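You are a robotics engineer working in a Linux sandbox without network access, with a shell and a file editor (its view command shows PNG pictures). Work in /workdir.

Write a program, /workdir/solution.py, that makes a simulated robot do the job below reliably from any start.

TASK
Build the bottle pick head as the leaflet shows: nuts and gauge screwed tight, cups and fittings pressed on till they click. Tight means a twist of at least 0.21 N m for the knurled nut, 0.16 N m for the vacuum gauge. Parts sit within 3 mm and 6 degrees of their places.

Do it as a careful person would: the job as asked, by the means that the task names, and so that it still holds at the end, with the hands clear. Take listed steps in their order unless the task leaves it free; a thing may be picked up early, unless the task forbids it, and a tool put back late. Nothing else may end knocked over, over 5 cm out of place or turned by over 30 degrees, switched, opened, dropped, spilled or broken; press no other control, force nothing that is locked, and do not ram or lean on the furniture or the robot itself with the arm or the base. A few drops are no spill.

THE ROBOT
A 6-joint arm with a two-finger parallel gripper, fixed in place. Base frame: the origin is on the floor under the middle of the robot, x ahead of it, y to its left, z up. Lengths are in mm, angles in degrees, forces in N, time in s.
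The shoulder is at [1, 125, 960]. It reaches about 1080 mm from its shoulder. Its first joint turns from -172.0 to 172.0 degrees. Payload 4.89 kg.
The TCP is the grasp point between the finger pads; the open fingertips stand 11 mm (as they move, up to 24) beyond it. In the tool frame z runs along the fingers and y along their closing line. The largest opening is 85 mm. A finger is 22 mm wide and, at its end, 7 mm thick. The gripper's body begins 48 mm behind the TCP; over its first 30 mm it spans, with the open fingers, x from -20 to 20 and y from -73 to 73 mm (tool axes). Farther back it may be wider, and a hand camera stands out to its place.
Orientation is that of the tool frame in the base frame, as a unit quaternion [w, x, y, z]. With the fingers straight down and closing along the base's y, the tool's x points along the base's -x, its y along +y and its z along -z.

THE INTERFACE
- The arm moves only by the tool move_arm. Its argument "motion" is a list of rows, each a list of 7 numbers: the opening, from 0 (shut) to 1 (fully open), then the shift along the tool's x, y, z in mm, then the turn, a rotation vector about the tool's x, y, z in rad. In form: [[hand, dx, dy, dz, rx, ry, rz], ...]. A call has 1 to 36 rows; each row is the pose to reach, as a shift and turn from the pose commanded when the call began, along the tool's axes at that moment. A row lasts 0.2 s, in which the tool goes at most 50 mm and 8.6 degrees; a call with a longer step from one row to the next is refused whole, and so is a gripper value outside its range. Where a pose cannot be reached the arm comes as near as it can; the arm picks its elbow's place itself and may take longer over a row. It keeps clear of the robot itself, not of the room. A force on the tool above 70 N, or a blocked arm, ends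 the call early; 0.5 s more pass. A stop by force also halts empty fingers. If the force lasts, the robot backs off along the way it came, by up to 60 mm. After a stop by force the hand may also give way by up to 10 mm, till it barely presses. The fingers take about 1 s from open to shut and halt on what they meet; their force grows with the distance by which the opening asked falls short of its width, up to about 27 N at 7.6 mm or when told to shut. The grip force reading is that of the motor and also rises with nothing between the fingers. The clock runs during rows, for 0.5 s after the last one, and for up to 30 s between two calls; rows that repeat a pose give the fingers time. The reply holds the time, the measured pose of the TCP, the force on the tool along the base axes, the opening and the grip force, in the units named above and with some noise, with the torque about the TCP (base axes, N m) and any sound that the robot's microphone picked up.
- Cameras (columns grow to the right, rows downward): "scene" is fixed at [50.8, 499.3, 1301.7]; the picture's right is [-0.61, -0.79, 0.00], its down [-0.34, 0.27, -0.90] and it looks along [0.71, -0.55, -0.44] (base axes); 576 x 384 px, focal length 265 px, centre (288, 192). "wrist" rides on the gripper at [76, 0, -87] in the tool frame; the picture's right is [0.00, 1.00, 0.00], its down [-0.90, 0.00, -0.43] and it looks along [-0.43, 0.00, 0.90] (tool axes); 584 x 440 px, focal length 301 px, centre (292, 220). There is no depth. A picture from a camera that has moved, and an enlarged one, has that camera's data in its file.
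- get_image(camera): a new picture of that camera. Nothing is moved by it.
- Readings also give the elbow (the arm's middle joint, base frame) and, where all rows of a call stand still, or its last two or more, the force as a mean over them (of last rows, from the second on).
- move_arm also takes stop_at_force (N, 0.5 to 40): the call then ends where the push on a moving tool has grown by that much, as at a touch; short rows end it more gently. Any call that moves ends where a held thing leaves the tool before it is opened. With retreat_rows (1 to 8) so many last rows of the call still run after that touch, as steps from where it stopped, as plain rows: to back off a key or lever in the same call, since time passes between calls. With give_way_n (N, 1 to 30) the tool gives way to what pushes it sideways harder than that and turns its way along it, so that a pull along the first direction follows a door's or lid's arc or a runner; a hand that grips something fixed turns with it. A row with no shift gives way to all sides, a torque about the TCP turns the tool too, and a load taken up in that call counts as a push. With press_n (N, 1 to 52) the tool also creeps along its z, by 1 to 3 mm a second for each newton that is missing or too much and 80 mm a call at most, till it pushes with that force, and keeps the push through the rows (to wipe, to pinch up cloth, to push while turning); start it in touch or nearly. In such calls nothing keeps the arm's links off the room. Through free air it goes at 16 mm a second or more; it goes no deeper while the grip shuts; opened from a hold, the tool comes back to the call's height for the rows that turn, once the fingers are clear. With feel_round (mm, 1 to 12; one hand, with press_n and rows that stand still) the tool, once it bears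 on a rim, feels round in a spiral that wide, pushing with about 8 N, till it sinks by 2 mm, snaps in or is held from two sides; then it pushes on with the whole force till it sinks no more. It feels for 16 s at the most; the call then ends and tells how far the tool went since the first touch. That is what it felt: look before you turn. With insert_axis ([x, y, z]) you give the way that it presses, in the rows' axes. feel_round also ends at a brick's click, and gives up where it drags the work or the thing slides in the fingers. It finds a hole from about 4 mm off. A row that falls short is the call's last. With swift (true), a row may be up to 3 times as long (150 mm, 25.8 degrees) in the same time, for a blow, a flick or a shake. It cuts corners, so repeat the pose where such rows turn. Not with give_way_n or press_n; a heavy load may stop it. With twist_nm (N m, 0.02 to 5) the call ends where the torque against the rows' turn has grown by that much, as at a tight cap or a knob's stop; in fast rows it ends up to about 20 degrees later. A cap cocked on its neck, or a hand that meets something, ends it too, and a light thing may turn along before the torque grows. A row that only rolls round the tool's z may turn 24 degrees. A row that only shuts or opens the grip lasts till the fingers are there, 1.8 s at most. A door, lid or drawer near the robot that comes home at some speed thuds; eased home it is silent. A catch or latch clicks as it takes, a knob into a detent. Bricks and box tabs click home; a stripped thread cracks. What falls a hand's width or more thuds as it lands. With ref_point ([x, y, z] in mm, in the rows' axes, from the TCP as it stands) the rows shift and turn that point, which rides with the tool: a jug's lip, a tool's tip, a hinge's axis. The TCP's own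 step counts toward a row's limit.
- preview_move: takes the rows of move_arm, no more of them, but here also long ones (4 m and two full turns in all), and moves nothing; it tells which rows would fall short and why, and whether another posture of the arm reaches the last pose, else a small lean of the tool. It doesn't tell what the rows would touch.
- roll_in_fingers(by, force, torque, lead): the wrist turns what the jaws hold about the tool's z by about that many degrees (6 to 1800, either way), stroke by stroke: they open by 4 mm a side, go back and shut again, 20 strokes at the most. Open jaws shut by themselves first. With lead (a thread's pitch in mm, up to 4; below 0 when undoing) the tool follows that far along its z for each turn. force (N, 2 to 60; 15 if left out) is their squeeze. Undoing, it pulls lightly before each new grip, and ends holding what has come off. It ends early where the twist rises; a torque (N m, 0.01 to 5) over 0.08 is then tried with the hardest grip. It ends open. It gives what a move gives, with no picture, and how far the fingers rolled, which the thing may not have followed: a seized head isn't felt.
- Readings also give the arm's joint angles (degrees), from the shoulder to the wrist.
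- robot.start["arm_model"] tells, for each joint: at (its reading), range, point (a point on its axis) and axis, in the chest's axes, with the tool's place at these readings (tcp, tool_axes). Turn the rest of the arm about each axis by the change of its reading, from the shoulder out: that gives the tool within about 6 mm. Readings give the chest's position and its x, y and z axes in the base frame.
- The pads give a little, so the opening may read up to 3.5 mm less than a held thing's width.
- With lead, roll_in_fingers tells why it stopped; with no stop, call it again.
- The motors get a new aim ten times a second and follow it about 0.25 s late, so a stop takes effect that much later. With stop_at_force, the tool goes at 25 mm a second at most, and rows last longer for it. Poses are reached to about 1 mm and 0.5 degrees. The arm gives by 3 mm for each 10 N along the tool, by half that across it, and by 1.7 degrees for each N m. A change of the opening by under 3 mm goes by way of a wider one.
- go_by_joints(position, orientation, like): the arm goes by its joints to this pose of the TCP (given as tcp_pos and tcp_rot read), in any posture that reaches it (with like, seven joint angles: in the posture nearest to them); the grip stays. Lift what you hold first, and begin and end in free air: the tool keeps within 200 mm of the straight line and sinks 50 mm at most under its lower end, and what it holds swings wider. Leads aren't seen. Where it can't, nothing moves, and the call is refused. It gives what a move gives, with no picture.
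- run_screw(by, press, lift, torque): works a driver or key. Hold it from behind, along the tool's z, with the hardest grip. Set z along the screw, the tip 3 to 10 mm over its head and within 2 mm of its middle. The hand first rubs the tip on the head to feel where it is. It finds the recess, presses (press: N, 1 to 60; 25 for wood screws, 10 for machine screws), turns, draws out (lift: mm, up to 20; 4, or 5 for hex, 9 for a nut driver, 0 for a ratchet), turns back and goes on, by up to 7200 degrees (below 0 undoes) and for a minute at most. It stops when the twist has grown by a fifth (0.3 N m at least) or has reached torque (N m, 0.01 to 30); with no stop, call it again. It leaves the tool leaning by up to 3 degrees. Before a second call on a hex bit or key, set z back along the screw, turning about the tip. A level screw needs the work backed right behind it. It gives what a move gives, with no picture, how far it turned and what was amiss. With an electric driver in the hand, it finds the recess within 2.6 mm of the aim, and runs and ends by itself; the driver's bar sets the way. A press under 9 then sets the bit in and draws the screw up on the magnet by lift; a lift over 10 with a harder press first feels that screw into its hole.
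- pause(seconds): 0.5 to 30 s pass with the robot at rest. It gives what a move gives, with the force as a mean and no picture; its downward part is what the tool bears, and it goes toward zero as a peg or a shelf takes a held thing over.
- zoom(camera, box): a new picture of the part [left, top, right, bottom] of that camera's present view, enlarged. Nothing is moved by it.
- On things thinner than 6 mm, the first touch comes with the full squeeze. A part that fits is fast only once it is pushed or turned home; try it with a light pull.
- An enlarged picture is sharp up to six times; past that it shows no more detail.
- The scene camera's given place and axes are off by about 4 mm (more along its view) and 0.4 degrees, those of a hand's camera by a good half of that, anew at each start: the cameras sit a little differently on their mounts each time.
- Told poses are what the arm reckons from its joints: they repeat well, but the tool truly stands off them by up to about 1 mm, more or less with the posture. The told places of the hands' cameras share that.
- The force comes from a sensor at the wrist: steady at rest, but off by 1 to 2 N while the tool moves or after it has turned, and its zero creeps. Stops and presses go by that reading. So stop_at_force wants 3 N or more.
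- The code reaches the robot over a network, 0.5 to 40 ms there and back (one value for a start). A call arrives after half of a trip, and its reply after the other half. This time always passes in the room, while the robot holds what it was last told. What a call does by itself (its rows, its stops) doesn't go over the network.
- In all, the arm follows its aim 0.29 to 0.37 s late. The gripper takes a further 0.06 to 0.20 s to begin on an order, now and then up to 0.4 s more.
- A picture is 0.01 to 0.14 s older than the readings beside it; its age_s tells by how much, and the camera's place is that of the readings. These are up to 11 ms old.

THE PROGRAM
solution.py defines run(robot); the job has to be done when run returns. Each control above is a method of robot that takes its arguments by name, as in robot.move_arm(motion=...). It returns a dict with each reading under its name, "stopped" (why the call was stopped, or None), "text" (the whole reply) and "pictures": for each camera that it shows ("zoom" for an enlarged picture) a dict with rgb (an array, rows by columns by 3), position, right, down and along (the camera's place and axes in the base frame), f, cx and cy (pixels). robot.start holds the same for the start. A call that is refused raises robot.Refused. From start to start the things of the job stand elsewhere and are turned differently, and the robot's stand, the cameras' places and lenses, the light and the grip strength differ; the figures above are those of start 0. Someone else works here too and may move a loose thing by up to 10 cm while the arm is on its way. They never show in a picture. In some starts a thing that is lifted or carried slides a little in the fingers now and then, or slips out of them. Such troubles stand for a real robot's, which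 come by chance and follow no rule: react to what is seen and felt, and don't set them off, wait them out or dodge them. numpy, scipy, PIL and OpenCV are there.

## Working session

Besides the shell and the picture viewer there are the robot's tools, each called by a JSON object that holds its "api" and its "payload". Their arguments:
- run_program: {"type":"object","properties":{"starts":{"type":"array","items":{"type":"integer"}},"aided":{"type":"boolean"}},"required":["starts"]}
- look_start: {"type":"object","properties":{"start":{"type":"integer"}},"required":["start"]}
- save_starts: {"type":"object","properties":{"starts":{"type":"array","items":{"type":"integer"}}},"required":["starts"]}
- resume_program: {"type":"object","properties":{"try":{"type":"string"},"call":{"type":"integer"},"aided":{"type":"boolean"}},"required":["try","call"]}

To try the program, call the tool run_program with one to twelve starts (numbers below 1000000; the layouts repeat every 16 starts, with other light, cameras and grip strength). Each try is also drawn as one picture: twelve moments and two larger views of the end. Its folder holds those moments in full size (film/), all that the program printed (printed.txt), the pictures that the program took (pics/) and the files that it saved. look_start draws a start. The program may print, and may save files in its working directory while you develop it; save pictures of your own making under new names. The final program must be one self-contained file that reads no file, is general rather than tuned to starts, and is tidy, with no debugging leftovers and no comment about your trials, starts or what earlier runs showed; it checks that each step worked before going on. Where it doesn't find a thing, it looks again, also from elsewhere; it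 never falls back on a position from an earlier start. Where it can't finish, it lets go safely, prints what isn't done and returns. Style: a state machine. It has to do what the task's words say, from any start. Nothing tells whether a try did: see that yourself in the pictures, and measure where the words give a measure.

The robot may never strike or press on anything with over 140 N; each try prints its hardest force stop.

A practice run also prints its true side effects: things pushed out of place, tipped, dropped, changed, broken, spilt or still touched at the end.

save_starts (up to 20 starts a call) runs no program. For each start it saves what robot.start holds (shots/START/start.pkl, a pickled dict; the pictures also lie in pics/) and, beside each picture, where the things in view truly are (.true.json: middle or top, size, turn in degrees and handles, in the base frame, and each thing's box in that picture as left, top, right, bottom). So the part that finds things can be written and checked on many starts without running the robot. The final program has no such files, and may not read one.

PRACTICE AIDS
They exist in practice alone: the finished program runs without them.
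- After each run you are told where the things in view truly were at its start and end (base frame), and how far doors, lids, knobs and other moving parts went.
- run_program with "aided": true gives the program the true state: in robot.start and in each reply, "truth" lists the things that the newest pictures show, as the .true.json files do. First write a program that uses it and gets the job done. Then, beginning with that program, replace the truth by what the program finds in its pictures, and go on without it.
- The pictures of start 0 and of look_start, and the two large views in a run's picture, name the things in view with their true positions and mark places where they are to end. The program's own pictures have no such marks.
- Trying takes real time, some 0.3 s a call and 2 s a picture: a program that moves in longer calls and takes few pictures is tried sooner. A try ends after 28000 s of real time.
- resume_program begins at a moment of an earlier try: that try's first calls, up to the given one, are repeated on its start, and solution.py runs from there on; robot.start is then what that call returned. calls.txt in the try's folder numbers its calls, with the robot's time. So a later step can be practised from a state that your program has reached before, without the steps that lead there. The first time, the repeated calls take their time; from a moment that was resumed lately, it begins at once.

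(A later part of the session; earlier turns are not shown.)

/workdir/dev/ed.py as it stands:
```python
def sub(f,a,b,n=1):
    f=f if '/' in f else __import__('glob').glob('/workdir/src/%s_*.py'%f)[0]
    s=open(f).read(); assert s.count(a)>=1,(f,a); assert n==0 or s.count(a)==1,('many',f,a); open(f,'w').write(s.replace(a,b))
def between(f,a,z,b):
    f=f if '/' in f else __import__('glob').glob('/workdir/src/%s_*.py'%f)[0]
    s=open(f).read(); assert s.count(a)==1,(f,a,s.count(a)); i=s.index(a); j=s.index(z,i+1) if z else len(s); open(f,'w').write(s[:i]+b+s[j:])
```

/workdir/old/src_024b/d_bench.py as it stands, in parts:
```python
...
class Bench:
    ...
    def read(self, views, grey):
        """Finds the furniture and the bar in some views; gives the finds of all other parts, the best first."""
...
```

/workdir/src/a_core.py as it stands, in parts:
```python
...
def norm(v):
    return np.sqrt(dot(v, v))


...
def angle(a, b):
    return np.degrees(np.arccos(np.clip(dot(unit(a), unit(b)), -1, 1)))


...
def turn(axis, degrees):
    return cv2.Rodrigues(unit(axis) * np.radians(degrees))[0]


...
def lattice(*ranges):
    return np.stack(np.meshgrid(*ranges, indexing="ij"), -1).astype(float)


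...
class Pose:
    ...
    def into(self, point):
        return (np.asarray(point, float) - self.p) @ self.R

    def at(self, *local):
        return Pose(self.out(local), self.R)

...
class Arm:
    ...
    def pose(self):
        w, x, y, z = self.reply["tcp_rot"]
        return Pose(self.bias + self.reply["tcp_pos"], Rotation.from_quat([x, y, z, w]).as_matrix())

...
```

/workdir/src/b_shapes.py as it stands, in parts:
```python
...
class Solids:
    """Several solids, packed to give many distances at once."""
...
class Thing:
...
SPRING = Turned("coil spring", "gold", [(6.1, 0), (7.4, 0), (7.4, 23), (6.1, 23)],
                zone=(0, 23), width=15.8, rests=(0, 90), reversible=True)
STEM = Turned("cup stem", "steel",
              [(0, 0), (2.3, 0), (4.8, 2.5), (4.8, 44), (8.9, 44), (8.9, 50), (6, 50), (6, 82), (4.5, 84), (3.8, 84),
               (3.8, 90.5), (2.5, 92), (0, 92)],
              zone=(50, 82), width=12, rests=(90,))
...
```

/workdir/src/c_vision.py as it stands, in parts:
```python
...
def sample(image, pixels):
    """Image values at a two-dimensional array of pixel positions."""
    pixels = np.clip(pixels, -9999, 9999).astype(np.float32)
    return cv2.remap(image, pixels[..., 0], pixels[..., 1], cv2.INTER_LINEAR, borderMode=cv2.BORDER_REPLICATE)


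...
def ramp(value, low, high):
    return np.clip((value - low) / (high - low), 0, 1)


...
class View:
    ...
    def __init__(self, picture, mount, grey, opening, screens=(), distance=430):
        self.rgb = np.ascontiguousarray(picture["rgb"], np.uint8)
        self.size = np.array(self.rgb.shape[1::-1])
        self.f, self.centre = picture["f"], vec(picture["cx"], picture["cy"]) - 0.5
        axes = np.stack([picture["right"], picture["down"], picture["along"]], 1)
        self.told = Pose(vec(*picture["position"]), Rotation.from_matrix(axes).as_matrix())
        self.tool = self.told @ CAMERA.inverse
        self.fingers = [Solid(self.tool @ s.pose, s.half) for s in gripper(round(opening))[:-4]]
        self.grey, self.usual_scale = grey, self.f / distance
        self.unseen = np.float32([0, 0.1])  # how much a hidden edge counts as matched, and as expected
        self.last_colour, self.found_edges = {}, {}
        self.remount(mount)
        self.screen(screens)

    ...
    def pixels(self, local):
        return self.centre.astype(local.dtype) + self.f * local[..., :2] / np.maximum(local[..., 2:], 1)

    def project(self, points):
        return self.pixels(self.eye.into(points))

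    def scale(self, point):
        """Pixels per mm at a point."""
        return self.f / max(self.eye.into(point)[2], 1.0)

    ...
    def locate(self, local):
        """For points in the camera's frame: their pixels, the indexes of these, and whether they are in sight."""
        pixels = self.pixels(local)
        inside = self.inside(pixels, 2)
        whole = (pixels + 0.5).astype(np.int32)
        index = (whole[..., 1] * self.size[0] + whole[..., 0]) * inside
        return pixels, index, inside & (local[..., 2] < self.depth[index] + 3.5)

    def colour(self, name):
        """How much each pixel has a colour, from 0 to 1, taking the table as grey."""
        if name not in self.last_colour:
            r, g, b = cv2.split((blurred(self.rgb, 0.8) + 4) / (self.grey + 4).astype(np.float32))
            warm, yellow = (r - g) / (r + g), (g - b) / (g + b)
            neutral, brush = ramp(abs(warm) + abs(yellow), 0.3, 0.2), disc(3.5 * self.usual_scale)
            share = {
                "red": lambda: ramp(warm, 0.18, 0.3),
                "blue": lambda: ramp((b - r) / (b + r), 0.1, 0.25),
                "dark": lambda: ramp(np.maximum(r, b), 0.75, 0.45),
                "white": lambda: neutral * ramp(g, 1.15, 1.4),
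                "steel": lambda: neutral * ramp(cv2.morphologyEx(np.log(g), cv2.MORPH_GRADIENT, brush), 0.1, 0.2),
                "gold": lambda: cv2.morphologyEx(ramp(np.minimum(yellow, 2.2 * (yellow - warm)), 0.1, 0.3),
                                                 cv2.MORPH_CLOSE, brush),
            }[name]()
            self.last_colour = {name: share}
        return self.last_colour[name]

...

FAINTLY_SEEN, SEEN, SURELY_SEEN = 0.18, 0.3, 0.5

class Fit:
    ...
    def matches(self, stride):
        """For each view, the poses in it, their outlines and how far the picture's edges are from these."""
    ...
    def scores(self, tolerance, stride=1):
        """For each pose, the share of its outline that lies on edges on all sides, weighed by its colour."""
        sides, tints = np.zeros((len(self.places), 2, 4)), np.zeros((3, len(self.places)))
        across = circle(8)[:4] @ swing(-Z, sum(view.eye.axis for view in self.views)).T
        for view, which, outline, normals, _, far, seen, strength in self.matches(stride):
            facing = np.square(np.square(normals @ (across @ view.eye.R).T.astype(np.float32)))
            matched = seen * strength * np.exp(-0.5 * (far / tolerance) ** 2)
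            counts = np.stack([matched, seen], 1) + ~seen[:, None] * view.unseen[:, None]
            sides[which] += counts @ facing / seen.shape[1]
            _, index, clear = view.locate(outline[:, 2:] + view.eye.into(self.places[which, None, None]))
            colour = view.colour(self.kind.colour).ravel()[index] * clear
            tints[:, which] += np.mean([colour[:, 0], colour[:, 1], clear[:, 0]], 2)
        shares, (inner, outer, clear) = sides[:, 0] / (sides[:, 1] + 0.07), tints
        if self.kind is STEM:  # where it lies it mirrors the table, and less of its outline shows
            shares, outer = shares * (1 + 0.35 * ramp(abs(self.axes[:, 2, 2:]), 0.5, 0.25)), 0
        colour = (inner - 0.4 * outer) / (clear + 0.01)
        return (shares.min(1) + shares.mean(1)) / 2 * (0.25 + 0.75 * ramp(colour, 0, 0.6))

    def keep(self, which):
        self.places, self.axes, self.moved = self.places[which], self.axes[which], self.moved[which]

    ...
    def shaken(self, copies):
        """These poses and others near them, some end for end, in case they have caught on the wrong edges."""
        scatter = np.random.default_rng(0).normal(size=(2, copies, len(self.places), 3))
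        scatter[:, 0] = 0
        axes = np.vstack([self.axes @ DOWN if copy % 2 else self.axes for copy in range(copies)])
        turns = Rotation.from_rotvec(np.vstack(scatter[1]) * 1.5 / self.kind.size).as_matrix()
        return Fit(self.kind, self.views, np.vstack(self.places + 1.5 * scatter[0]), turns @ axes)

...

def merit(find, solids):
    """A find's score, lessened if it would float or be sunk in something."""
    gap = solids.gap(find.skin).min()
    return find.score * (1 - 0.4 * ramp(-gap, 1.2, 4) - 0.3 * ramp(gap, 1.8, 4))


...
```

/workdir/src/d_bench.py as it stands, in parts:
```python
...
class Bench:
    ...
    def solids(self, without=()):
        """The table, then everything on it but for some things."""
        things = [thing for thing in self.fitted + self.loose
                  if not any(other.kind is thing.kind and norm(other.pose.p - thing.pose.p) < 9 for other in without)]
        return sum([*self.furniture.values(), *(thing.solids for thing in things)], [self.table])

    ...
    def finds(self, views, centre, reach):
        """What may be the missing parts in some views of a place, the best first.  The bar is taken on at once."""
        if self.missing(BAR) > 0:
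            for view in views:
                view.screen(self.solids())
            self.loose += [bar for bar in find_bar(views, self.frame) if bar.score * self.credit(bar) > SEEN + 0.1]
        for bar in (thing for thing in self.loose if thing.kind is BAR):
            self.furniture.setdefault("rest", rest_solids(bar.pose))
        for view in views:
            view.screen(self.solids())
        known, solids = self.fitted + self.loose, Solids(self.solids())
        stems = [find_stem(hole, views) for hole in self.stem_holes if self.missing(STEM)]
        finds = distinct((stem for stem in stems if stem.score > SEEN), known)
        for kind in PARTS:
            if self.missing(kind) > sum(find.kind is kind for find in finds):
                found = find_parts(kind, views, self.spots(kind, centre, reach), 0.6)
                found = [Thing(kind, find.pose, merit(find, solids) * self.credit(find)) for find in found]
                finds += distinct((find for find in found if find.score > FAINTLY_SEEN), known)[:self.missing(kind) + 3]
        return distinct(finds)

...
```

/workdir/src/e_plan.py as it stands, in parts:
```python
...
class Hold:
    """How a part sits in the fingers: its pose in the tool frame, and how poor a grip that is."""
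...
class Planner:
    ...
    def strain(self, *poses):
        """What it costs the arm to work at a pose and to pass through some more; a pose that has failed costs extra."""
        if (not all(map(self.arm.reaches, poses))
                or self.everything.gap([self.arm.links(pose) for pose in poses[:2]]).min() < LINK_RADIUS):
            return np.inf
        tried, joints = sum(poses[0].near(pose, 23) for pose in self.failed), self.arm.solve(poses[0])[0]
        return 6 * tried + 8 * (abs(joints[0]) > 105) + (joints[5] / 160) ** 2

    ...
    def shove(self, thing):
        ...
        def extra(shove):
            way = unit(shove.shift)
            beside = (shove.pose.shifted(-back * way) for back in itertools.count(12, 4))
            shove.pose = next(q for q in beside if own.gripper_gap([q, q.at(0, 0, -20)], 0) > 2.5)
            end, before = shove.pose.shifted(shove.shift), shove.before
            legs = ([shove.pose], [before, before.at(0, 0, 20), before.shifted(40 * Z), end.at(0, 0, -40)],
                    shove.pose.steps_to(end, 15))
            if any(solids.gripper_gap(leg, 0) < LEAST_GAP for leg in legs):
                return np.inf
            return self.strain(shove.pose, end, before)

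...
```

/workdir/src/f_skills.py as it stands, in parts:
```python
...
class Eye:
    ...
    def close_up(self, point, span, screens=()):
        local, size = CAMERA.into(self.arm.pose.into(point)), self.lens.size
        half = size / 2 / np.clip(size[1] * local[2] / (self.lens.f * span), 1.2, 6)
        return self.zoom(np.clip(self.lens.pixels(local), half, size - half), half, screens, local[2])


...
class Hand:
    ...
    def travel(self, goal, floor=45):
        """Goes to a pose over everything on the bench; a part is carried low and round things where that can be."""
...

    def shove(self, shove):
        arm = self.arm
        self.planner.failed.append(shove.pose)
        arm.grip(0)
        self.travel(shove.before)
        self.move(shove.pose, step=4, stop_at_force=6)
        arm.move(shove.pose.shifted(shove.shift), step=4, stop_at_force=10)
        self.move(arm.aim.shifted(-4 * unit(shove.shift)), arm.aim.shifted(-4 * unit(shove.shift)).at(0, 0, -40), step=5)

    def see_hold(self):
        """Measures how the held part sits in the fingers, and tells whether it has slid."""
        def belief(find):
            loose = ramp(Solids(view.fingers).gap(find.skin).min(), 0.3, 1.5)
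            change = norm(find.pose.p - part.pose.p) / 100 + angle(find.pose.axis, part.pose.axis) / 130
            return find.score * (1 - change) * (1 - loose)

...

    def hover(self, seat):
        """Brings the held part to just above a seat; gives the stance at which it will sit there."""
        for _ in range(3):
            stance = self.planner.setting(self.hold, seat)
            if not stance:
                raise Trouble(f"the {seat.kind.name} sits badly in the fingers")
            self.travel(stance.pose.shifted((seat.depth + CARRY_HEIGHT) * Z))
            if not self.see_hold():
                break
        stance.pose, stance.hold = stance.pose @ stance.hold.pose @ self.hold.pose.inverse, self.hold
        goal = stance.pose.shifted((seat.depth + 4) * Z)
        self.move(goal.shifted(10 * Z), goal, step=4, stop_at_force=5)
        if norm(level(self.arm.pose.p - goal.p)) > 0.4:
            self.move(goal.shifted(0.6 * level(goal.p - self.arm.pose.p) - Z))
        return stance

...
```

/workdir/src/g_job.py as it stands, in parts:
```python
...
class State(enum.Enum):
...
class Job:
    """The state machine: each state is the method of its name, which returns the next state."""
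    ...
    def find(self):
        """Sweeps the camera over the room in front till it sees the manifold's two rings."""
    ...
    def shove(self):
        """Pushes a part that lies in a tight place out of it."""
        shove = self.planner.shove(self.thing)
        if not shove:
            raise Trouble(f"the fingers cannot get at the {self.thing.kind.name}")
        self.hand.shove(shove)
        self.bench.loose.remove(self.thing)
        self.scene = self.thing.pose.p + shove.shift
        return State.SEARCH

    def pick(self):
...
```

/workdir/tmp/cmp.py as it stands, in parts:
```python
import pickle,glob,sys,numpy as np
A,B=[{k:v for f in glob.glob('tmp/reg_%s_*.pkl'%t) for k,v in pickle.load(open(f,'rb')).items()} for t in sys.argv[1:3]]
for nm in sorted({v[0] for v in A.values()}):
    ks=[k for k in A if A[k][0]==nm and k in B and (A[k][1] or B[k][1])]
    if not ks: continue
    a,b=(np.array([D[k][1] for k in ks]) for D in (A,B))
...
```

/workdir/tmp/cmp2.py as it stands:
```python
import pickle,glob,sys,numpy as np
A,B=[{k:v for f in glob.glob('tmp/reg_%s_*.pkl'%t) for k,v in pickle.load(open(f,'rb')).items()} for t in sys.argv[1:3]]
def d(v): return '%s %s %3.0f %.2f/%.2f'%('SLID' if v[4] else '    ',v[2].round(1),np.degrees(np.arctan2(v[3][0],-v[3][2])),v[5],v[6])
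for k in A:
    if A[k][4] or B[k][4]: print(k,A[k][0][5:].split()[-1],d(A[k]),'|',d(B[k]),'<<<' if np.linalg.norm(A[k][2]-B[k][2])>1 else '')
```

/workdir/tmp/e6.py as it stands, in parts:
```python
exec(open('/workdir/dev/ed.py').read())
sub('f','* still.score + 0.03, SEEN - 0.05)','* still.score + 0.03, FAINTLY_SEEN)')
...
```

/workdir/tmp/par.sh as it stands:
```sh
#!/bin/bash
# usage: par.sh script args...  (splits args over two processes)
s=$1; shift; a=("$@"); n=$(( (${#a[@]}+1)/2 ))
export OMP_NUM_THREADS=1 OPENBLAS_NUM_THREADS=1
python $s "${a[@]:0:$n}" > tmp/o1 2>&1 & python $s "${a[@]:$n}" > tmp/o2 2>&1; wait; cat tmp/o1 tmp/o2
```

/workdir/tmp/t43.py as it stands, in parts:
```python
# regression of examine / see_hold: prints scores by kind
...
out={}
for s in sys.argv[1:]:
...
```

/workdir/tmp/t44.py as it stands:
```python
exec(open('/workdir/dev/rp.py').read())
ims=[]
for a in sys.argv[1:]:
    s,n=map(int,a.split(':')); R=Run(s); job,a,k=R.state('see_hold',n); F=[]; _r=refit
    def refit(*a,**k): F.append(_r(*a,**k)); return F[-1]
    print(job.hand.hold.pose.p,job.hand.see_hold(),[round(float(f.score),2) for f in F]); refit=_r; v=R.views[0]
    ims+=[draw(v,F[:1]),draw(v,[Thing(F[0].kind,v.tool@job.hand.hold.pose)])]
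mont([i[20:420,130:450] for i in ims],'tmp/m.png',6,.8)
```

View /workdir/tmp/m.png

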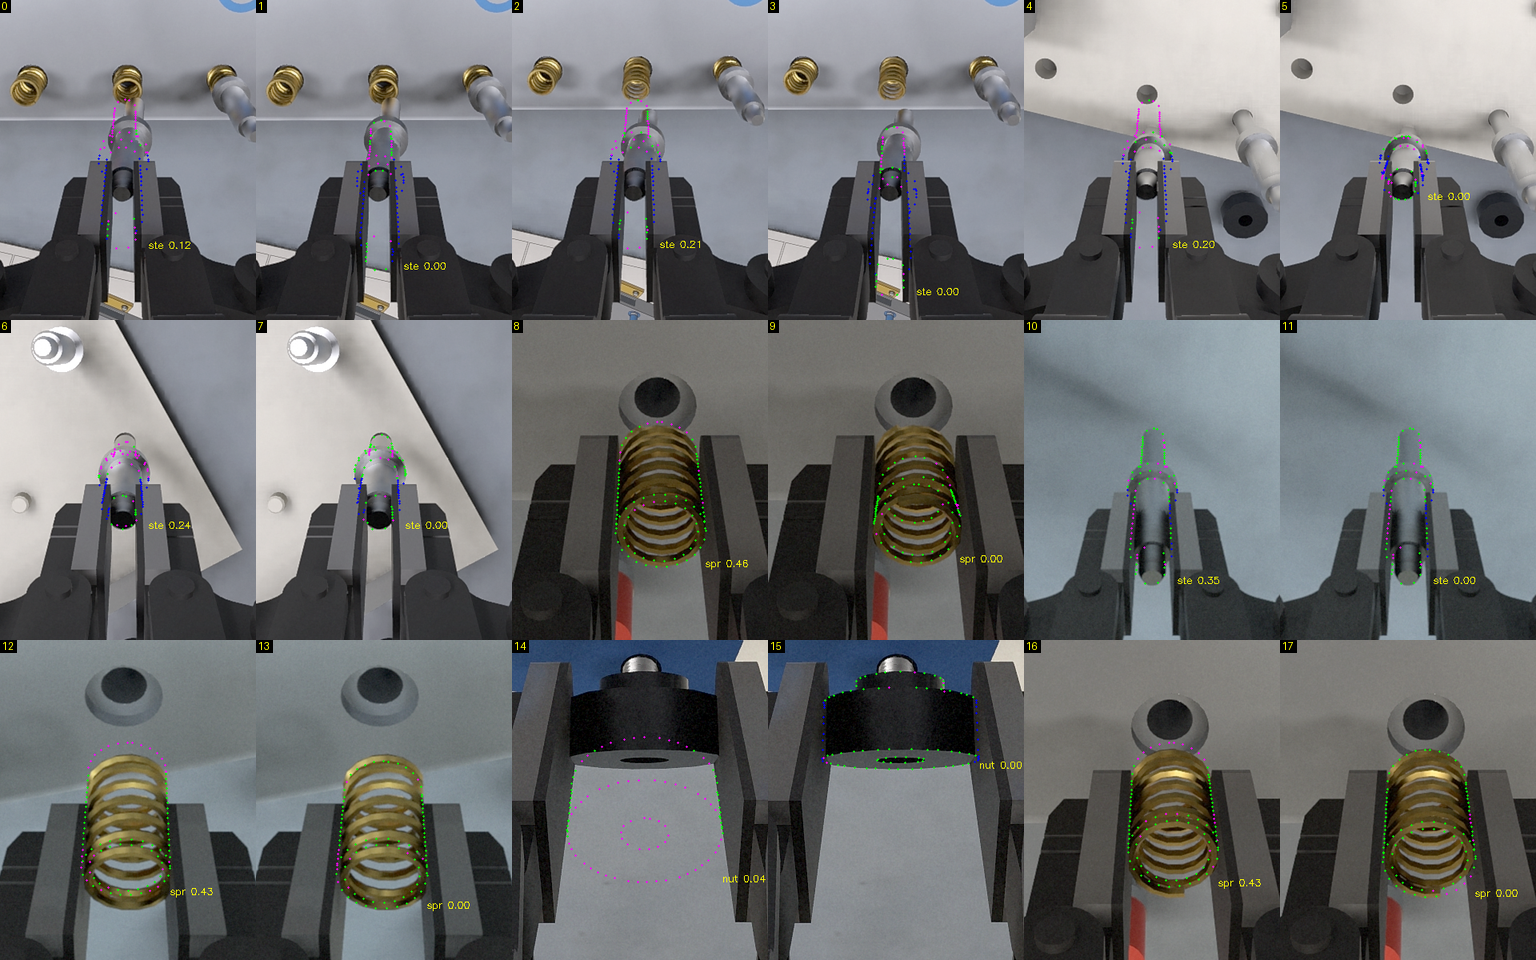

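```bash
cd /workdir && python - <<'E'
exec(open('dev/ed.py').read())
sub('c','''            counts = np.stack([matched, seen], 1) + ~seen[:, None] * view.unseen[:, None]
''','''            counts = np.stack([matched, seen], 1) + ~seen[:, None] * unseen
''')
sub('c','''        self.unseen = np.float32([0, 0.1])  # how much a hidden edge counts as matched, and as expected
''','''        self.in_hand = False
''')
sub('c','''        for view, which, outline, normals, _, far, seen, strength in self.matches(stride):
            facing''','''        in_hand = self.views[0].in_hand
        unseen = np.float32([[0.6], [1]] if in_hand else [[0], [0.1]])  # a hidden edge counts as matched, as expected
        for view, which, outline, normals, _, far, seen, strength in self.matches(stride):
            facing''')
sub('c','''        colour = (inner - 0.4 * outer)''','''        if self.kind is SPRING and in_hand:  # its turns have edges all over, so it must also fill the outline
            shares *= 1 - outer[:, None]
        colour = (inner - 0.4 * outer)''')
between('f','        def belief(find):','    def hover','''        def support(find):
            gap = Solids(view.fingers).gap(find.skin).min()
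            return find.score * ramp(gap, 1.5, 0.3) * ramp(gap, -2.3, -1.3)

        def belief(find):
            return support(find) * (1 - norm(find.pose.p - part.pose.p) / 100 - angle(find.pose.axis, part.pose.axis) / 130)

        kind, old = self.hold.kind, self.hold.pose
        view = self.eye.close_up(self.arm.pose.out(old.p), 2 * kind.size + 35, self.bench.solids())
        view.in_hand = True
        tool, part = view.tool, Thing(kind, view.tool @ old)
        still = refit(part, [view], (0.4, 0.3, 0.15, 0.7, 2, 0.7), frame=tool.R)
        shifts = lattice(np.arange(-16, 17, 4), [0], np.arange(-8, 29, 4)).reshape(-1, 3) @ tool.R.T
        turned = (part.pose.turned(turn(tool.R[:, 1], by), tool.out([0, 0, 15])) for by in range(-36, 37, 9))
        freedom = (3, 3, 3, 6, 8, 6) if self.arm.width < self.hold.width - 3.5 else (3, 0.3, 3, 0.7, 8, 0.7)
        moved = max((refit(Thing(kind, pose), [view], freedom, shifts, tool.R, belief) for pose in turned), key=belief)
        across = norm(view.project(moved.skin) - view.project(still.skin)).max() / view.scale(part.pose.p)
        slid = support(moved) > max((1.25 if across > 1.6 else 2) * support(still) + 0.03, FAINTLY_SEEN)
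        if slid or still.score > FAINTLY_SEEN:
            self.hold = Hold(kind, tool.inverse @ (moved if slid else still).pose)
        return slid

''')
E
export OMP_NUM_THREADS=1 OPENBLAS_NUM_THREADS=1 HOLD=1; TAG=h2 tmp/par.sh tmp/t43.py 64 65 66 70 71 72 79 84 80 85 90 91 92 93 94 99 97 98 100 102 103 104 105 111;  python tmp/cmp.py h1 h2 | cut -c1-70; python tmp/cmp2.py h1 h2 | cut -d'|' -f1,2 | sed -E 's/ +/ /g'; python tmp/t44.py 85:322 85:326 85:328 85:459 92:201 100:458 100:494 105:625 111:633 >/dev/null
```

```text
hold blue air fitting      n 10 mean 0.46 0.46 min 0.39 0.39 []
hold coil spring           n156 mean 0.53 0.51 min 0.37 0.37 [(('64', 
hold cup stem              n118 mean 0.43 0.43 min 0.24 0.24 [(('85', 
hold keeper bar            n 14 mean 0.46 0.46 min 0.41 0.41 []
hold knurled nut           n 34 mean 0.54 0.54 min 0.39 0.39 []
hold red air fitting       n 10 mean 0.49 0.49 min 0.44 0.44 []
hold spacer sleeve         n 53 mean 0.54 0.54 min 0.33 0.33 [(('103',
hold suction cup           n 68 mean 0.51 0.51 min 0.32 0.31 [(('93', 
hold vacuum gauge          n 11 mean 0.43 0.43 min 0.31 0.31 []
('64', 148) spring [ 1.2 -0.1 21.7] 15 0.41/0.60 | SLID [ 5.6 -0.1 21.3] 1 0.32/0.56 <<<
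('65', 368) bar SLID [ 0.6 0. 14.6] 0 0.38/0.51 | SLID [ 0.6 0. 14.6] 0 0.38/0.51 
('66', 131) spring SLID [-2.9 -0. 24.6] 80 0.36/0.63 | SLID [-3. -0. 24.8] 80 0.35/0.56 
('66', 146) spring [-6.1 0.1 22.9] -30 0.39/0.52 | SLID [-7.9 0. 24.8] -48 0.39/0.58 <<<
('66', 374) nut SLID [-2.5 0.1 23.4] -44 0.04/0.55 | SLID [-2.1 0.1 22.9] -44 0.04/0.56 
('71', 266) stem SLID [ 0.9 0. 52.9] 0 0.14/0.47 | SLID [ 0.9 0. 52.9] 0 0.14/0.47 
('72', 124) spring SLID [-3.1 -0.1 26.9] 58 0.44/0.60 | SLID [-4. -0.1 26.9] 67 0.32/0.53 
('79', 617) cup SLID [ 2.9 -0.1 20.8] -44 0.16/0.55 | SLID [ 2.9 -0.1 20.8] -44 0.16/0.55 
('84', 225) spring SLID [ 0.2 -0.1 23.9] 2 0.43/0.58 | [ 0.7 -0. 20.1] 1 0.42/0.50 <<<
('80', 338) bar SLID [ 1.4 0. 15.4] 1 0.33/0.50 | SLID [ 1.4 0. 15.4] 1 0.33/0.50 
('85', 322) stem SLID [-11.7 0. 47.2] 0 0.12/0.37 | SLID [-11.6 -0.3 38.8] -8 0.12/0.37 <<<
('85', 326) stem SLID [-12. 0. 38.7] -1 0.21/0.42 | SLID [-11.9 0.2 38.7] -1 0.21/0.41 
('85', 328) stem SLID [-2.9 0. 45.7] 21 0.20/0.44 | SLID [-16.6 -0.5 34.3] 6 0.20/0.40 <<<
('85', 330) stem SLID [-6.7 -0.1 53.5] 26 0.23/0.38 | SLID [-9.4 0.4 60.9] 16 0.23/0.51 <<<
('85', 339) stem SLID [-6. -0.2 49.6] 21 0.20/0.39 | SLID [-10.7 -0.4 61.8] 23 0.20/0.44 <<<
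('85', 346) stem SLID [-7.9 -0.2 56.6] 26 0.19/0.47 | SLID [-9. 0.1 60.6] 16 0.19/0.53 <<<
('85', 353) stem SLID [-6.9 -0.2 57.4] 16 0.27/0.47 | SLID [-8.6 -0. 60.7] 16 0.27/0.55 <<<
('85', 355) stem SLID [-6.8 -0.2 57.1] 16 0.19/0.49 | SLID [-8.5 -0. 60.5] 16 0.19/0.50 <<<
('85', 459) stem SLID [-6.5 -0.4 60.3] 13 0.24/0.48 | SLID [-6.5 -0.4 60.3] 13 0.24/0.48 
('85', 511) stem SLID [ 0.8 -0.2 43.8] 0 0.20/0.50 | SLID [ 0.8 -0.2 43.8] 0 0.20/0.50 
('85', 792) cup SLID [-3.9 -0. 20.3] 15 0.22/0.48 | SLID [-3.9 -0. 20.4] 15 0.22/0.49 
('85', 892) cup SLID [ 0.7 -0.1 15.4] 0 0.20/0.57 | SLID [ 0.7 -0.1 15.4] 0 0.20/0.57 
('90', 323) spring [-3.5 -0.1 20.6] 1 0.49/0.61 | SLID [-3.6 -0.1 18.2] 3 0.43/0.58 <<<
('92', 178) spring SLID [ 3.7 0. 17.2] 1 0.43/0.60 | SLID [ 3.7 0. 17.2] 1 0.36/0.60 
('92', 201) spring SLID [-5.4 0.2 23.7] 25 0.46/0.60 | [ 0.6 0. 19.8] 0 0.45/0.47 <<<
('93', 785) cup SLID [-5. 0.1 24.8] 39 0.31/0.49 | [-4.8 0.1 22.3] 45 0.31/0.41 <<<
('99', 204) spring [-3.2 -0.1 21.7] -15 0.43/0.59 | SLID [-4.5 -0.1 21.4] -7 0.37/0.54 <<<
('100', 494) spring SLID [ 7.6 0.3 18.2] -4 0.43/0.57 | SLID [ 8.1 0.3 17.7] -15 0.33/0.50 
('103', 138) sleeve [-12.3 -0.1 33.7] -47 0.51/0.58 | SLID [-3.3 -0.1 25. ] -48 0.51/0.58 <<<
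('104', 124) spring SLID [ 0.4 -0.2 23.6] 59 0.40/0.57 | SLID [-0.7 -0.2 24.6] 64 0.27/0.49 <<<
('104', 153) spring SLID [-0.8 -0.1 20.4] 12 0.42/0.59 | [-0. -0.1 20.2] 0 0.42/0.53 
('104', 175) spring [-0.3 -0.2 20.6] 0 0.51/0.60 | SLID [-1.2 -0.3 18.1] 3 0.42/0.56 <<<
('104', 240) spring [ 0.4 -0. 20.9] 89 0.42/0.56 | SLID [-2.4 -0.3 24.7] 81 0.42/0.57 <<<
('105', 625) stem SLID [12. 0. 36.1] -46 0.12/0.25 | SLID [12. 0. 36.1] -46 0.12/0.25 
('105', 633) stem SLID [10.7 0. 37.7] -44 0.20/0.33 | SLID [10.7 0. 37.7] -44 0.20/0.35 
('111', 633) stem SLID [ 8.1 -0. 37.2] -42 0.26/0.40 | SLID [ 8.1 -0. 37.2] -42 0.26/0.40 
```

View /workdir/tmp/m.png

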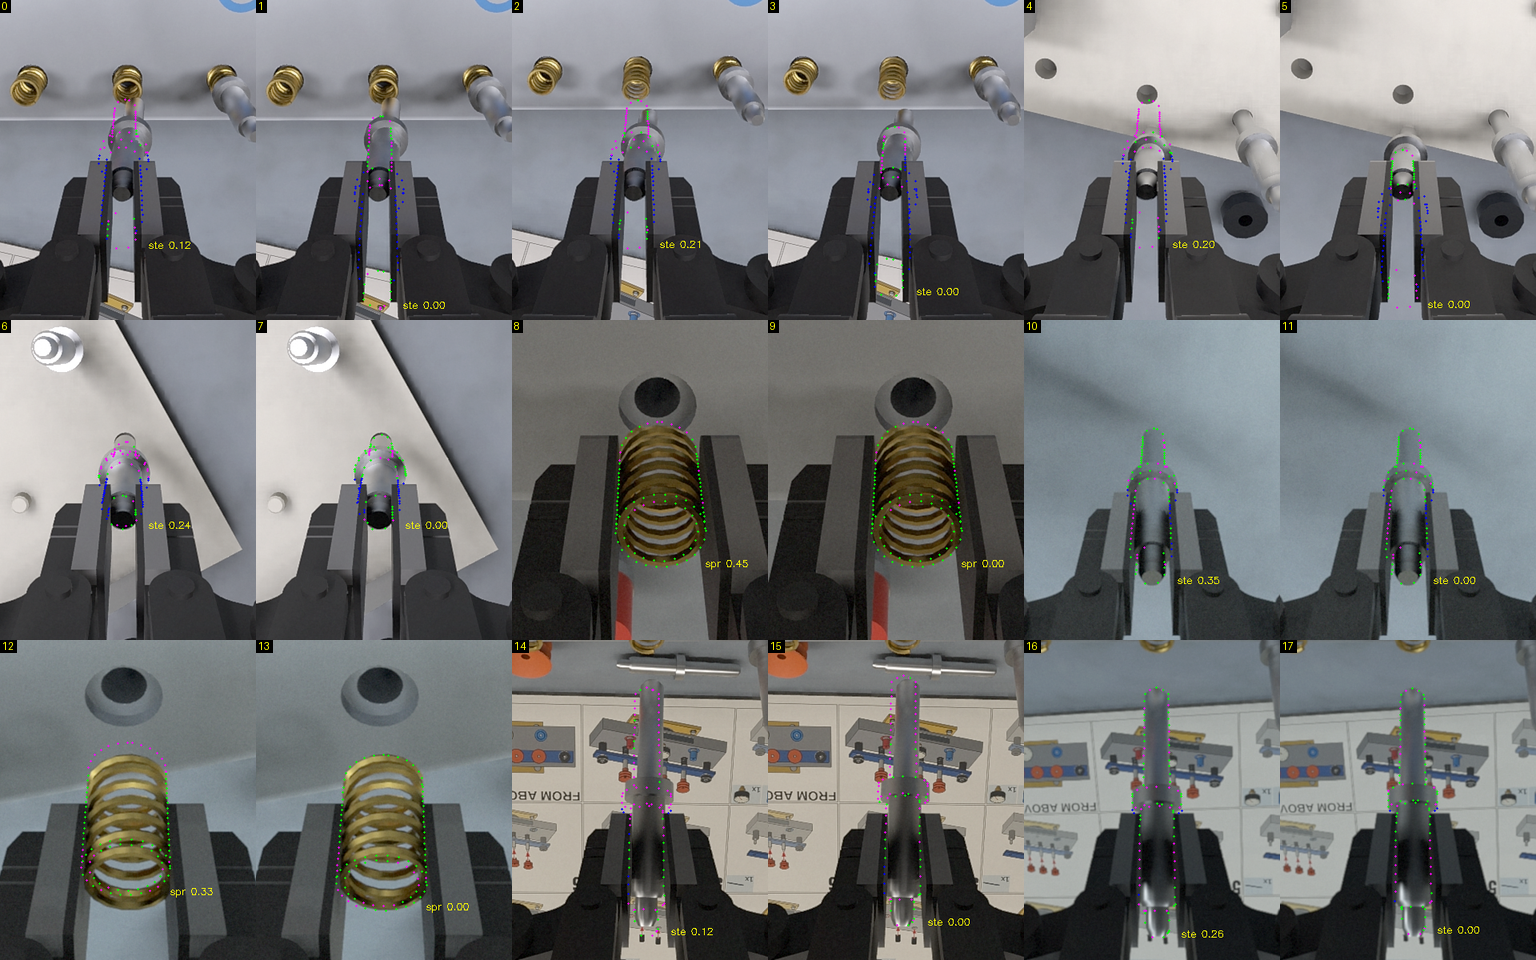

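```bash
cd /workdir && python - <<'E'
exec(open('dev/ed.py').read())
between('c','        in_hand = self.views[0].in_hand','    def keep(self','''        for view, which, outline, normals, _, far, seen, strength in self.matches(stride):
            local = outline + view.eye.into(self.places[which, None, None]).astype(np.float32)
            facing = np.square(np.square(normals @ (across @ view.eye.R).T.astype(np.float32)))
            pinched = ~seen & view.pinches(local[:, 0])
            matched = seen * strength * np.exp(-0.5 * (far / tolerance) ** 2) + 0.6 * pinched
            sides[which] += np.stack([matched, 0.1 + 0.9 * (seen | pinched)], 1) @ facing / seen.shape[1]
            _, index, clear = view.locate(local[:, 2:])
            colour = view.colour(self.kind.colour).ravel()[index] * clear
            tints[:, which] += np.mean([colour[:, 0], colour[:, 1], clear[:, 0]], 2)
        shares, (inner, outer, clear) = sides[:, 0] / (sides[:, 1] + 0.07), tints
        if self.kind is STEM:  # where it lies it mirrors the table, and less of its outline shows
            shares, outer = shares * (1 + 0.35 * ramp(abs(self.axes[:, 2, 2:]), 0.5, 0.25)), 0
        colour = (inner - 0.4 * outer) / (clear + 0.01)
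        return (shares.min(1) + shares.mean(1)) / 2 * (0.25 + 0.75 * ramp(colour, 0, 0.6))

''')
sub('c','''        self.in_hand = False
''','''        self.held_width = 0
''')
sub('c','''    def colour(self, name):''','''    def pinches(self, local):
        """Whether points of a held part, in the camera's frame, are where it is pressed into the pads."""
        return self.held_width > 0 and abs(self.tool.into(self.eye.out(local))[..., 1]) < self.held_width / 2 + 1.3

    def colour(self, name):''')
sub('c','''def merit(find, solids):''','''def filling(find, view):
    """How well a find covers the patch of its colour in a view, from 0 to 1."""
    middle = view.eye.into(find.pose.p)
    rim = find.kind.outline(middle[None], (view.eye.R.T @ find.pose.R)[None], 1)[0, 3]
    inner, outer = sample(view.colour(find.kind.colour), view.pixels(middle + [0.8 * rim, 1.12 * rim])).mean(1)
    return max(inner - outer, 0)


def merit(find, solids):''')
sub('f','view.in_hand = True','view.held_width = self.arm.width')
sub('f','''            return find.score * ramp(gap, 1.5, 0.3) * ramp(gap, -2.3, -1.3)
''','''            fill = filling(find, view) if kind is SPRING else 1  # a spring has edges all over
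            return find.score * fill * ramp(gap, 1.5, 0.3) * ramp(gap, -2.6, -1.5)
''')
E
export OMP_NUM_THREADS=1 OPENBLAS_NUM_THREADS=1 HOLD=1; TAG=h2 tmp/par.sh tmp/t43.py 64 65 66 70 71 72 79 84 80 85 90 91 92 93 94 99 97 98 100 102 103 104 105 111;  python tmp/cmp.py h1 h2 | cut -c1-70; python tmp/cmp2.py h1 h2 | cut -d'|' -f1,2 | sed -E 's/ +/ /g' | grep -E '<<<|spring'; python tmp/t44.py 85:322 85:326 85:328 64:148 66:146 72:124 84:225 93:785 104:240 >/dev/null
```

```text
hold blue air fitting      n 10 mean 0.46 0.46 min 0.39 0.39 []
hold coil spring           n156 mean 0.53 0.53 min 0.37 0.39 [(('64', 
hold cup stem              n118 mean 0.43 0.42 min 0.24 0.22 [(('85', 
hold keeper bar            n 14 mean 0.46 0.46 min 0.41 0.41 []
hold knurled nut           n 34 mean 0.54 0.54 min 0.39 0.39 []
hold red air fitting       n 10 mean 0.49 0.49 min 0.44 0.44 []
hold spacer sleeve         n 53 mean 0.54 0.54 min 0.33 0.33 [(('103',
hold suction cup           n 68 mean 0.51 0.51 min 0.32 0.31 [(('93', 
hold vacuum gauge          n 11 mean 0.43 0.43 min 0.31 0.31 []
('64', 299) spring [-0.1 -0. 20.1] 0 0.51/0.58 | SLID [-4.4 0. 27.8] 1 0.51/0.57 <<<
('66', 131) spring SLID [-2.9 -0. 24.6] 80 0.36/0.63 | SLID [-3. -0. 24.8] 80 0.36/0.64 
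('66', 146) spring [-6.1 0.1 22.9] -30 0.39/0.52 | SLID [-7.9 0. 24.8] -48 0.39/0.59 <<<
('72', 124) spring SLID [-3.1 -0.1 26.9] 58 0.44/0.60 | SLID [-6.3 -0.2 29.1] 64 0.44/0.63 <<<
('84', 171) spring [-6.3 -0.1 23. ] -30 0.44/0.53 | SLID [-9.5 -0.2 24. ] -36 0.44/0.54 <<<
('84', 225) spring SLID [ 0.2 -0.1 23.9] 2 0.43/0.58 | SLID [ 0.2 -0.1 23.9] 2 0.43/0.58 
('85', 322) stem SLID [-11.7 0. 47.2] 0 0.12/0.37 | SLID [-11.6 -0.3 38.8] -8 0.05/0.29 <<<
('85', 328) stem SLID [-2.9 0. 45.7] 21 0.20/0.44 | SLID [ 3.8 -0.5 40. ] 27 0.10/0.32 <<<
('85', 330) stem SLID [-6.7 -0.1 53.5] 26 0.23/0.38 | SLID [-9.4 0.4 60.9] 16 0.21/0.49 <<<
('85', 339) stem SLID [-6. -0.2 49.6] 21 0.20/0.39 | SLID [-10.7 -0.4 61.8] 23 0.17/0.33 <<<
('85', 346) stem SLID [-7.9 -0.2 56.6] 26 0.19/0.47 | SLID [-9. 0.1 60.6] 16 0.18/0.46 <<<
('85', 353) stem SLID [-6.9 -0.2 57.4] 16 0.27/0.47 | SLID [-8.6 -0. 60.7] 16 0.25/0.50 <<<
('85', 355) stem SLID [-6.8 -0.2 57.1] 16 0.19/0.49 | SLID [-8.5 -0. 60.5] 16 0.16/0.46 <<<
('92', 178) spring SLID [ 3.7 0. 17.2] 1 0.43/0.60 | [ 3.3 0. 20.3] -0 0.43/0.59 <<<
('92', 201) spring SLID [-5.4 0.2 23.7] 25 0.46/0.60 | SLID [-7.3 0.2 31.8] -0 0.46/0.52 <<<
('93', 785) cup SLID [-5. 0.1 24.8] 39 0.31/0.49 | [-4.8 0.1 22.3] 45 0.31/0.41 <<<
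('99', 204) spring [-3.2 -0.1 21.7] -15 0.43/0.59 | SLID [-4.5 -0.1 21.4] -7 0.43/0.57 <<<
('100', 431) spring [ 0.3 0.1 20.1] 1 0.37/0.49 | SLID [-3.7 0.2 28.5] 0 0.37/0.49 <<<
('100', 458) stem [ 0.3 0.2 42.7] 0 0.35/0.47 | SLID [-1.2 0.3 46.5] -0 0.34/0.46 <<<
('100', 494) spring SLID [ 7.6 0.3 18.2] -4 0.43/0.57 | SLID [ 5.5 0.3 21. ] -9 0.43/0.52 <<<
('103', 138) sleeve [-12.3 -0.1 33.7] -47 0.51/0.58 | SLID [-3.3 -0.1 25. ] -48 0.51/0.58 <<<
('104', 124) spring SLID [ 0.4 -0.2 23.6] 59 0.40/0.57 | SLID [-0.7 -0.2 24.6] 64 0.40/0.54 <<<
('104', 126) spring [ 0.4 -0.3 23.6] 59 0.55/0.55 | SLID [-3.7 -0.3 27.8] 63 0.55/0.61 <<<
('104', 153) spring SLID [-0.8 -0.1 20.4] 12 0.42/0.59 | [-0. -0.1 20.2] 0 0.42/0.59 
('104', 240) spring [ 0.4 -0. 20.9] 89 0.42/0.56 | SLID [-2.4 -0.3 24.7] 81 0.42/0.60 <<<
```

View /workdir/tmp/m.png

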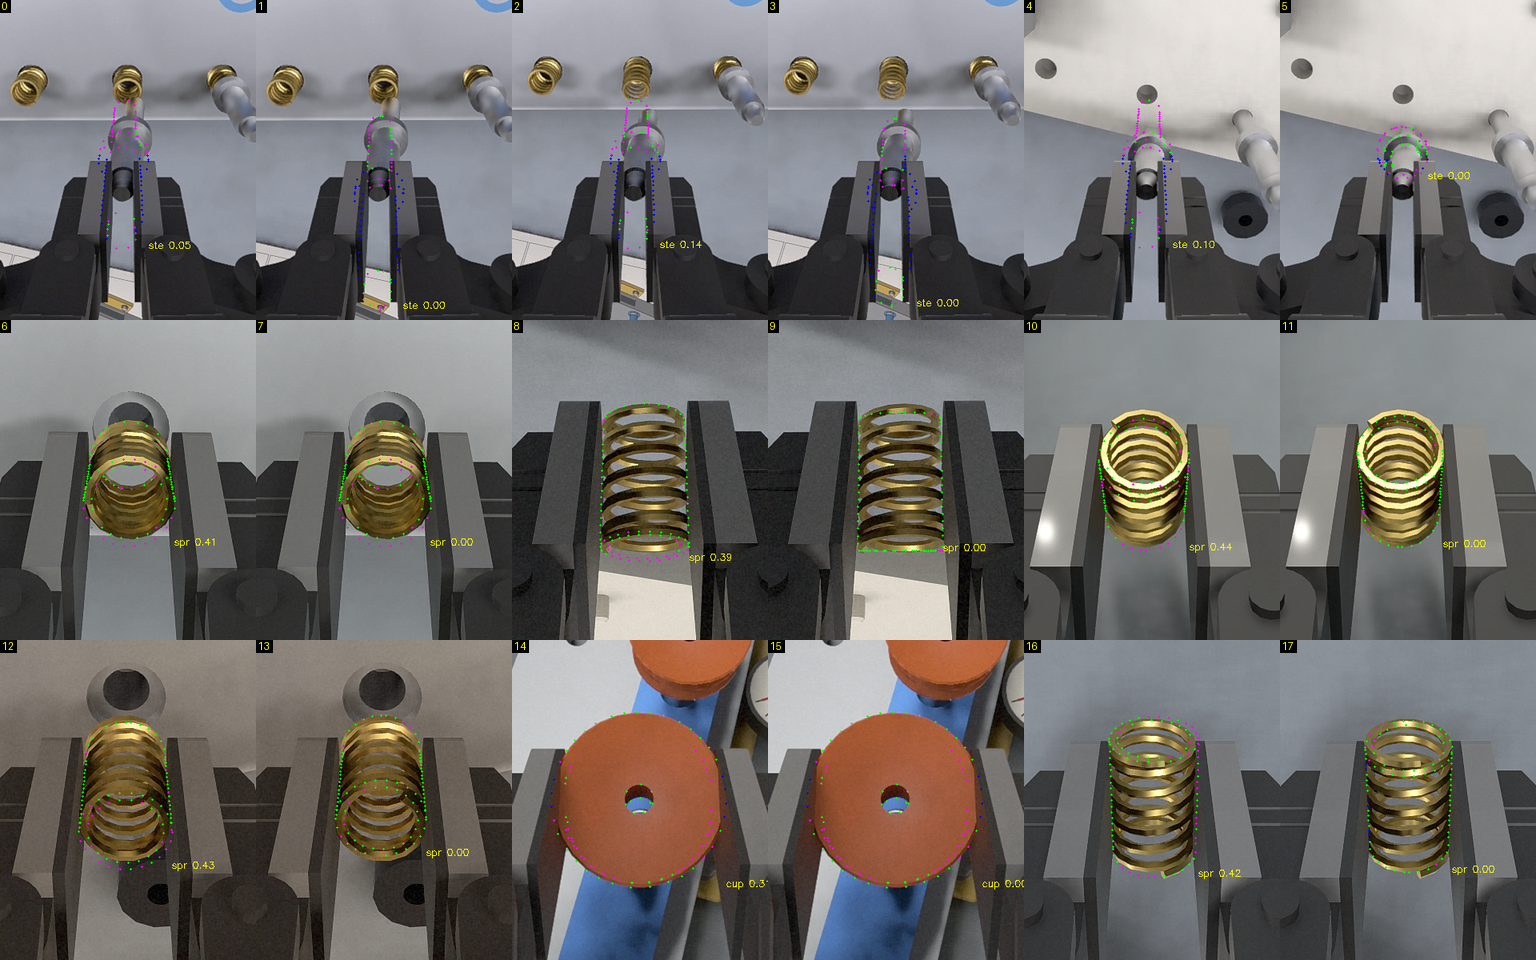

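```bash
cd /workdir && python - <<'E'
exec(open('dev/ed.py').read())
between('c','def filling(find, view):','def merit','')
between('f','        def support(find):','    def hover','''        def support(find):
            gap = Solids(view.fingers).gap(find.skin).min()
            return find.score * ramp(gap, 1.5, 0.3) * ramp(gap + width / 25, -1.3, -0.7)

        def belief(find):
            change = norm(find.pose.p - part.pose.p) / 80 + angle(find.pose.axis, part.pose.axis) / 130
            return support(find) * (1 - change * firm)

        kind, old, width = self.hold.kind, self.hold.pose, self.arm.width
        view = self.eye.close_up(self.arm.pose.out(old.p), 2 * kind.size + 35, self.bench.solids())
        view.held_width, firm = width, width > self.hold.width - 3.5
        tool, part = view.tool, Thing(kind, view.tool @ old)
        still = refit(part, [view], (0.4, 0.3, 0.15, 0.7, 2, 0.7), frame=tool.R)
        shifts = lattice(np.arange(-16, 17, 4), [0], np.arange(-8, 29, 4)).reshape(-1, 3) @ tool.R.T
        skews, freedom = ([0], (3, 0.3, 3, 0.7, 8, 0.7)) if firm else ([-6, 0, 6], (3, 2, 3, 4, 8, 4))
        turned = (old.turned(turn(X, skew) @ turn(Y, by), 15 * Z) for by in range(-36, 37, 9) for skew in skews)
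        moved = max((refit(Thing(kind, tool @ q), [view], freedom, shifts, tool.R, belief) for q in turned), key=belief)
        across = norm(view.project(moved.skin) - view.project(still.skin)).max() / view.scale(part.pose.p)
        slid = support(moved) > max((1.45 if across > 1.6 else 2) * support(still) + 0.03, FAINTLY_SEEN)
        if slid or still.score > FAINTLY_SEEN:
            self.hold = Hold(kind, tool.inverse @ (moved if slid else still).pose)
        return slid

''')
E
export OMP_NUM_THREADS=1 OPENBLAS_NUM_THREADS=1 HOLD=1; TAG=h2 tmp/par.sh tmp/t43.py 64 65 66 70 71 72 79 84 80 85 90 91 92 93 94 99 97 98 100 102 103 104 105 111;  python tmp/cmp2.py h2 h2 | cut -d'|' -f1 | sed -E 's/ +/ /g'; python tmp/t44.py 85:322 85:326 85:328 >/dev/null
```

```text
('66', 131) spring SLID [-3. -0. 24.8] 80 0.36/0.64 
('66', 374) nut SLID [-2.1 0.1 22.9] -44 0.04/0.56 
('71', 266) stem SLID [ 0.9 0. 52.9] 0 0.13/0.47 
('79', 617) cup SLID [ 2.9 -0.1 20.8] -44 0.16/0.55 
('85', 322) stem SLID [-3.3 2.5 66.3] 3 0.05/0.41 
('85', 326) stem SLID [-4.8 2.8 62.1] 9 0.14/0.49 
('85', 328) stem SLID [-15.3 -0.9 66.1] 19 0.10/0.31 
('85', 330) stem SLID [-9.4 0.4 61. ] 16 0.21/0.49 
('85', 339) stem SLID [-12.5 -0.4 65.4] 15 0.17/0.34 
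('85', 346) stem SLID [-9. 0.1 60.6] 16 0.18/0.46 
('85', 353) stem SLID [-8.6 -0. 60.7] 16 0.25/0.50 
('85', 355) stem SLID [-8.5 -0. 60.5] 16 0.16/0.46 
('85', 459) stem SLID [-6.5 -0.4 60.3] 13 0.19/0.44 
('85', 511) stem SLID [ 0.8 -0.2 43.8] 0 0.19/0.50 
('85', 792) cup SLID [-3.9 -0. 20.4] 15 0.22/0.49 
('85', 892) cup SLID [ 0.7 -0.1 15.4] 0 0.20/0.57 
('103', 138) sleeve SLID [-3.3 -0.1 25. ] -48 0.51/0.58 
('105', 625) stem SLID [12. 0. 36.1] -46 0.10/0.25 
('105', 633) stem SLID [10.7 0. 37.7] -44 0.20/0.35 
('111', 633) stem SLID [ 8.1 -0. 37.2] -42 0.24/0.39 
```

View /workdir/tmp/m.png

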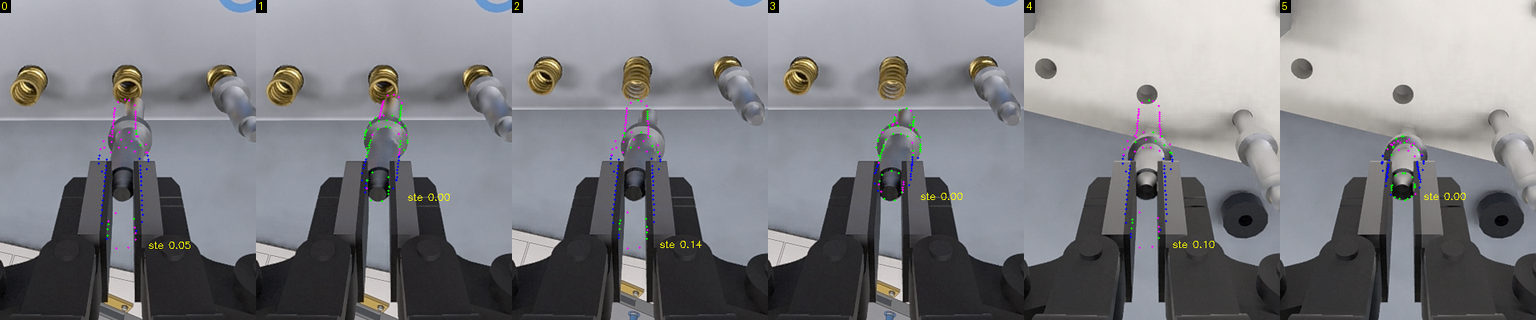

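```bash
cd /workdir && python - <<'E'
exec(open('dev/ed.py').read())
sub('e','return self.strain(shove.pose, end, before)','return self.strain(shove.pose, end, before, end.at(0, 0, -40))')
sub('g','''        self.hand.shove(shove)
        self.bench.loose.remove(self.thing)
        self.scene = self.thing.pose.p + shove.shift
        return State.SEARCH''','''        self.scene = self.thing.pose.p + shove.shift
        self.hand.shove(self.thing, shove)
        return State.SEARCH''')
sub('f','def shove(self, shove):','def shove(self, thing, shove):')
sub('f','''        self.travel(shove.before)
''','''        self.travel(shove.before)
        self.bench.loose.remove(thing)
''')
sub('d','if find.score > FAINTLY_SEEN), known)','if find.score > BARELY_SEEN), known)')
sub('c','FAINTLY_SEEN, SEEN, SURELY_SEEN = 0.18, 0.3, 0.5','BARELY_SEEN, FAINTLY_SEEN, SEEN, SURELY_SEEN = 0.13, 0.18, 0.3, 0.5')
E
cat >> dev/hook_drop.py <<'E'
    survey = Job.survey
    def sv(self):
        r = survey(self)
        return r if self.bench.complete else State.FINISH
    Job.survey = sv
E
(cat dev/hook_drop.py; echo '_PDROP = {0: 0.1, STEM: 0.6, BAR: 1}; _NDROP = {BAR: 3}; _STOP = NUT') > tmp/h.py; ./build.sh dev tmp/h.py; cat tmp/t23.py
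```

```text
2137 solution.py
exec(open('/workdir/dev/rp.py').read())
import resource
rss=lambda: resource.getrusage(0).ru_maxrss//1024
R=Run(int(sys.argv[1])); job,a,k=R.state('survey',int(sys.argv[2])); print('before',rss()); t0=time.process_time()
job.hand.look_from=lambda *a,**k:0
def conf(finds):
    print('; '.join('%s %s %.0f s%.2f'%(t.kind.name.split()[-1],job.bench.frame.into(t.pose.p).round().astype(int),t.tilt,t.score) for t in job.bench.loose+finds)); print('peak',rss(),'cpu',time.process_time()-t0); sys.exit()
job.confirm=conf; job.survey()
```

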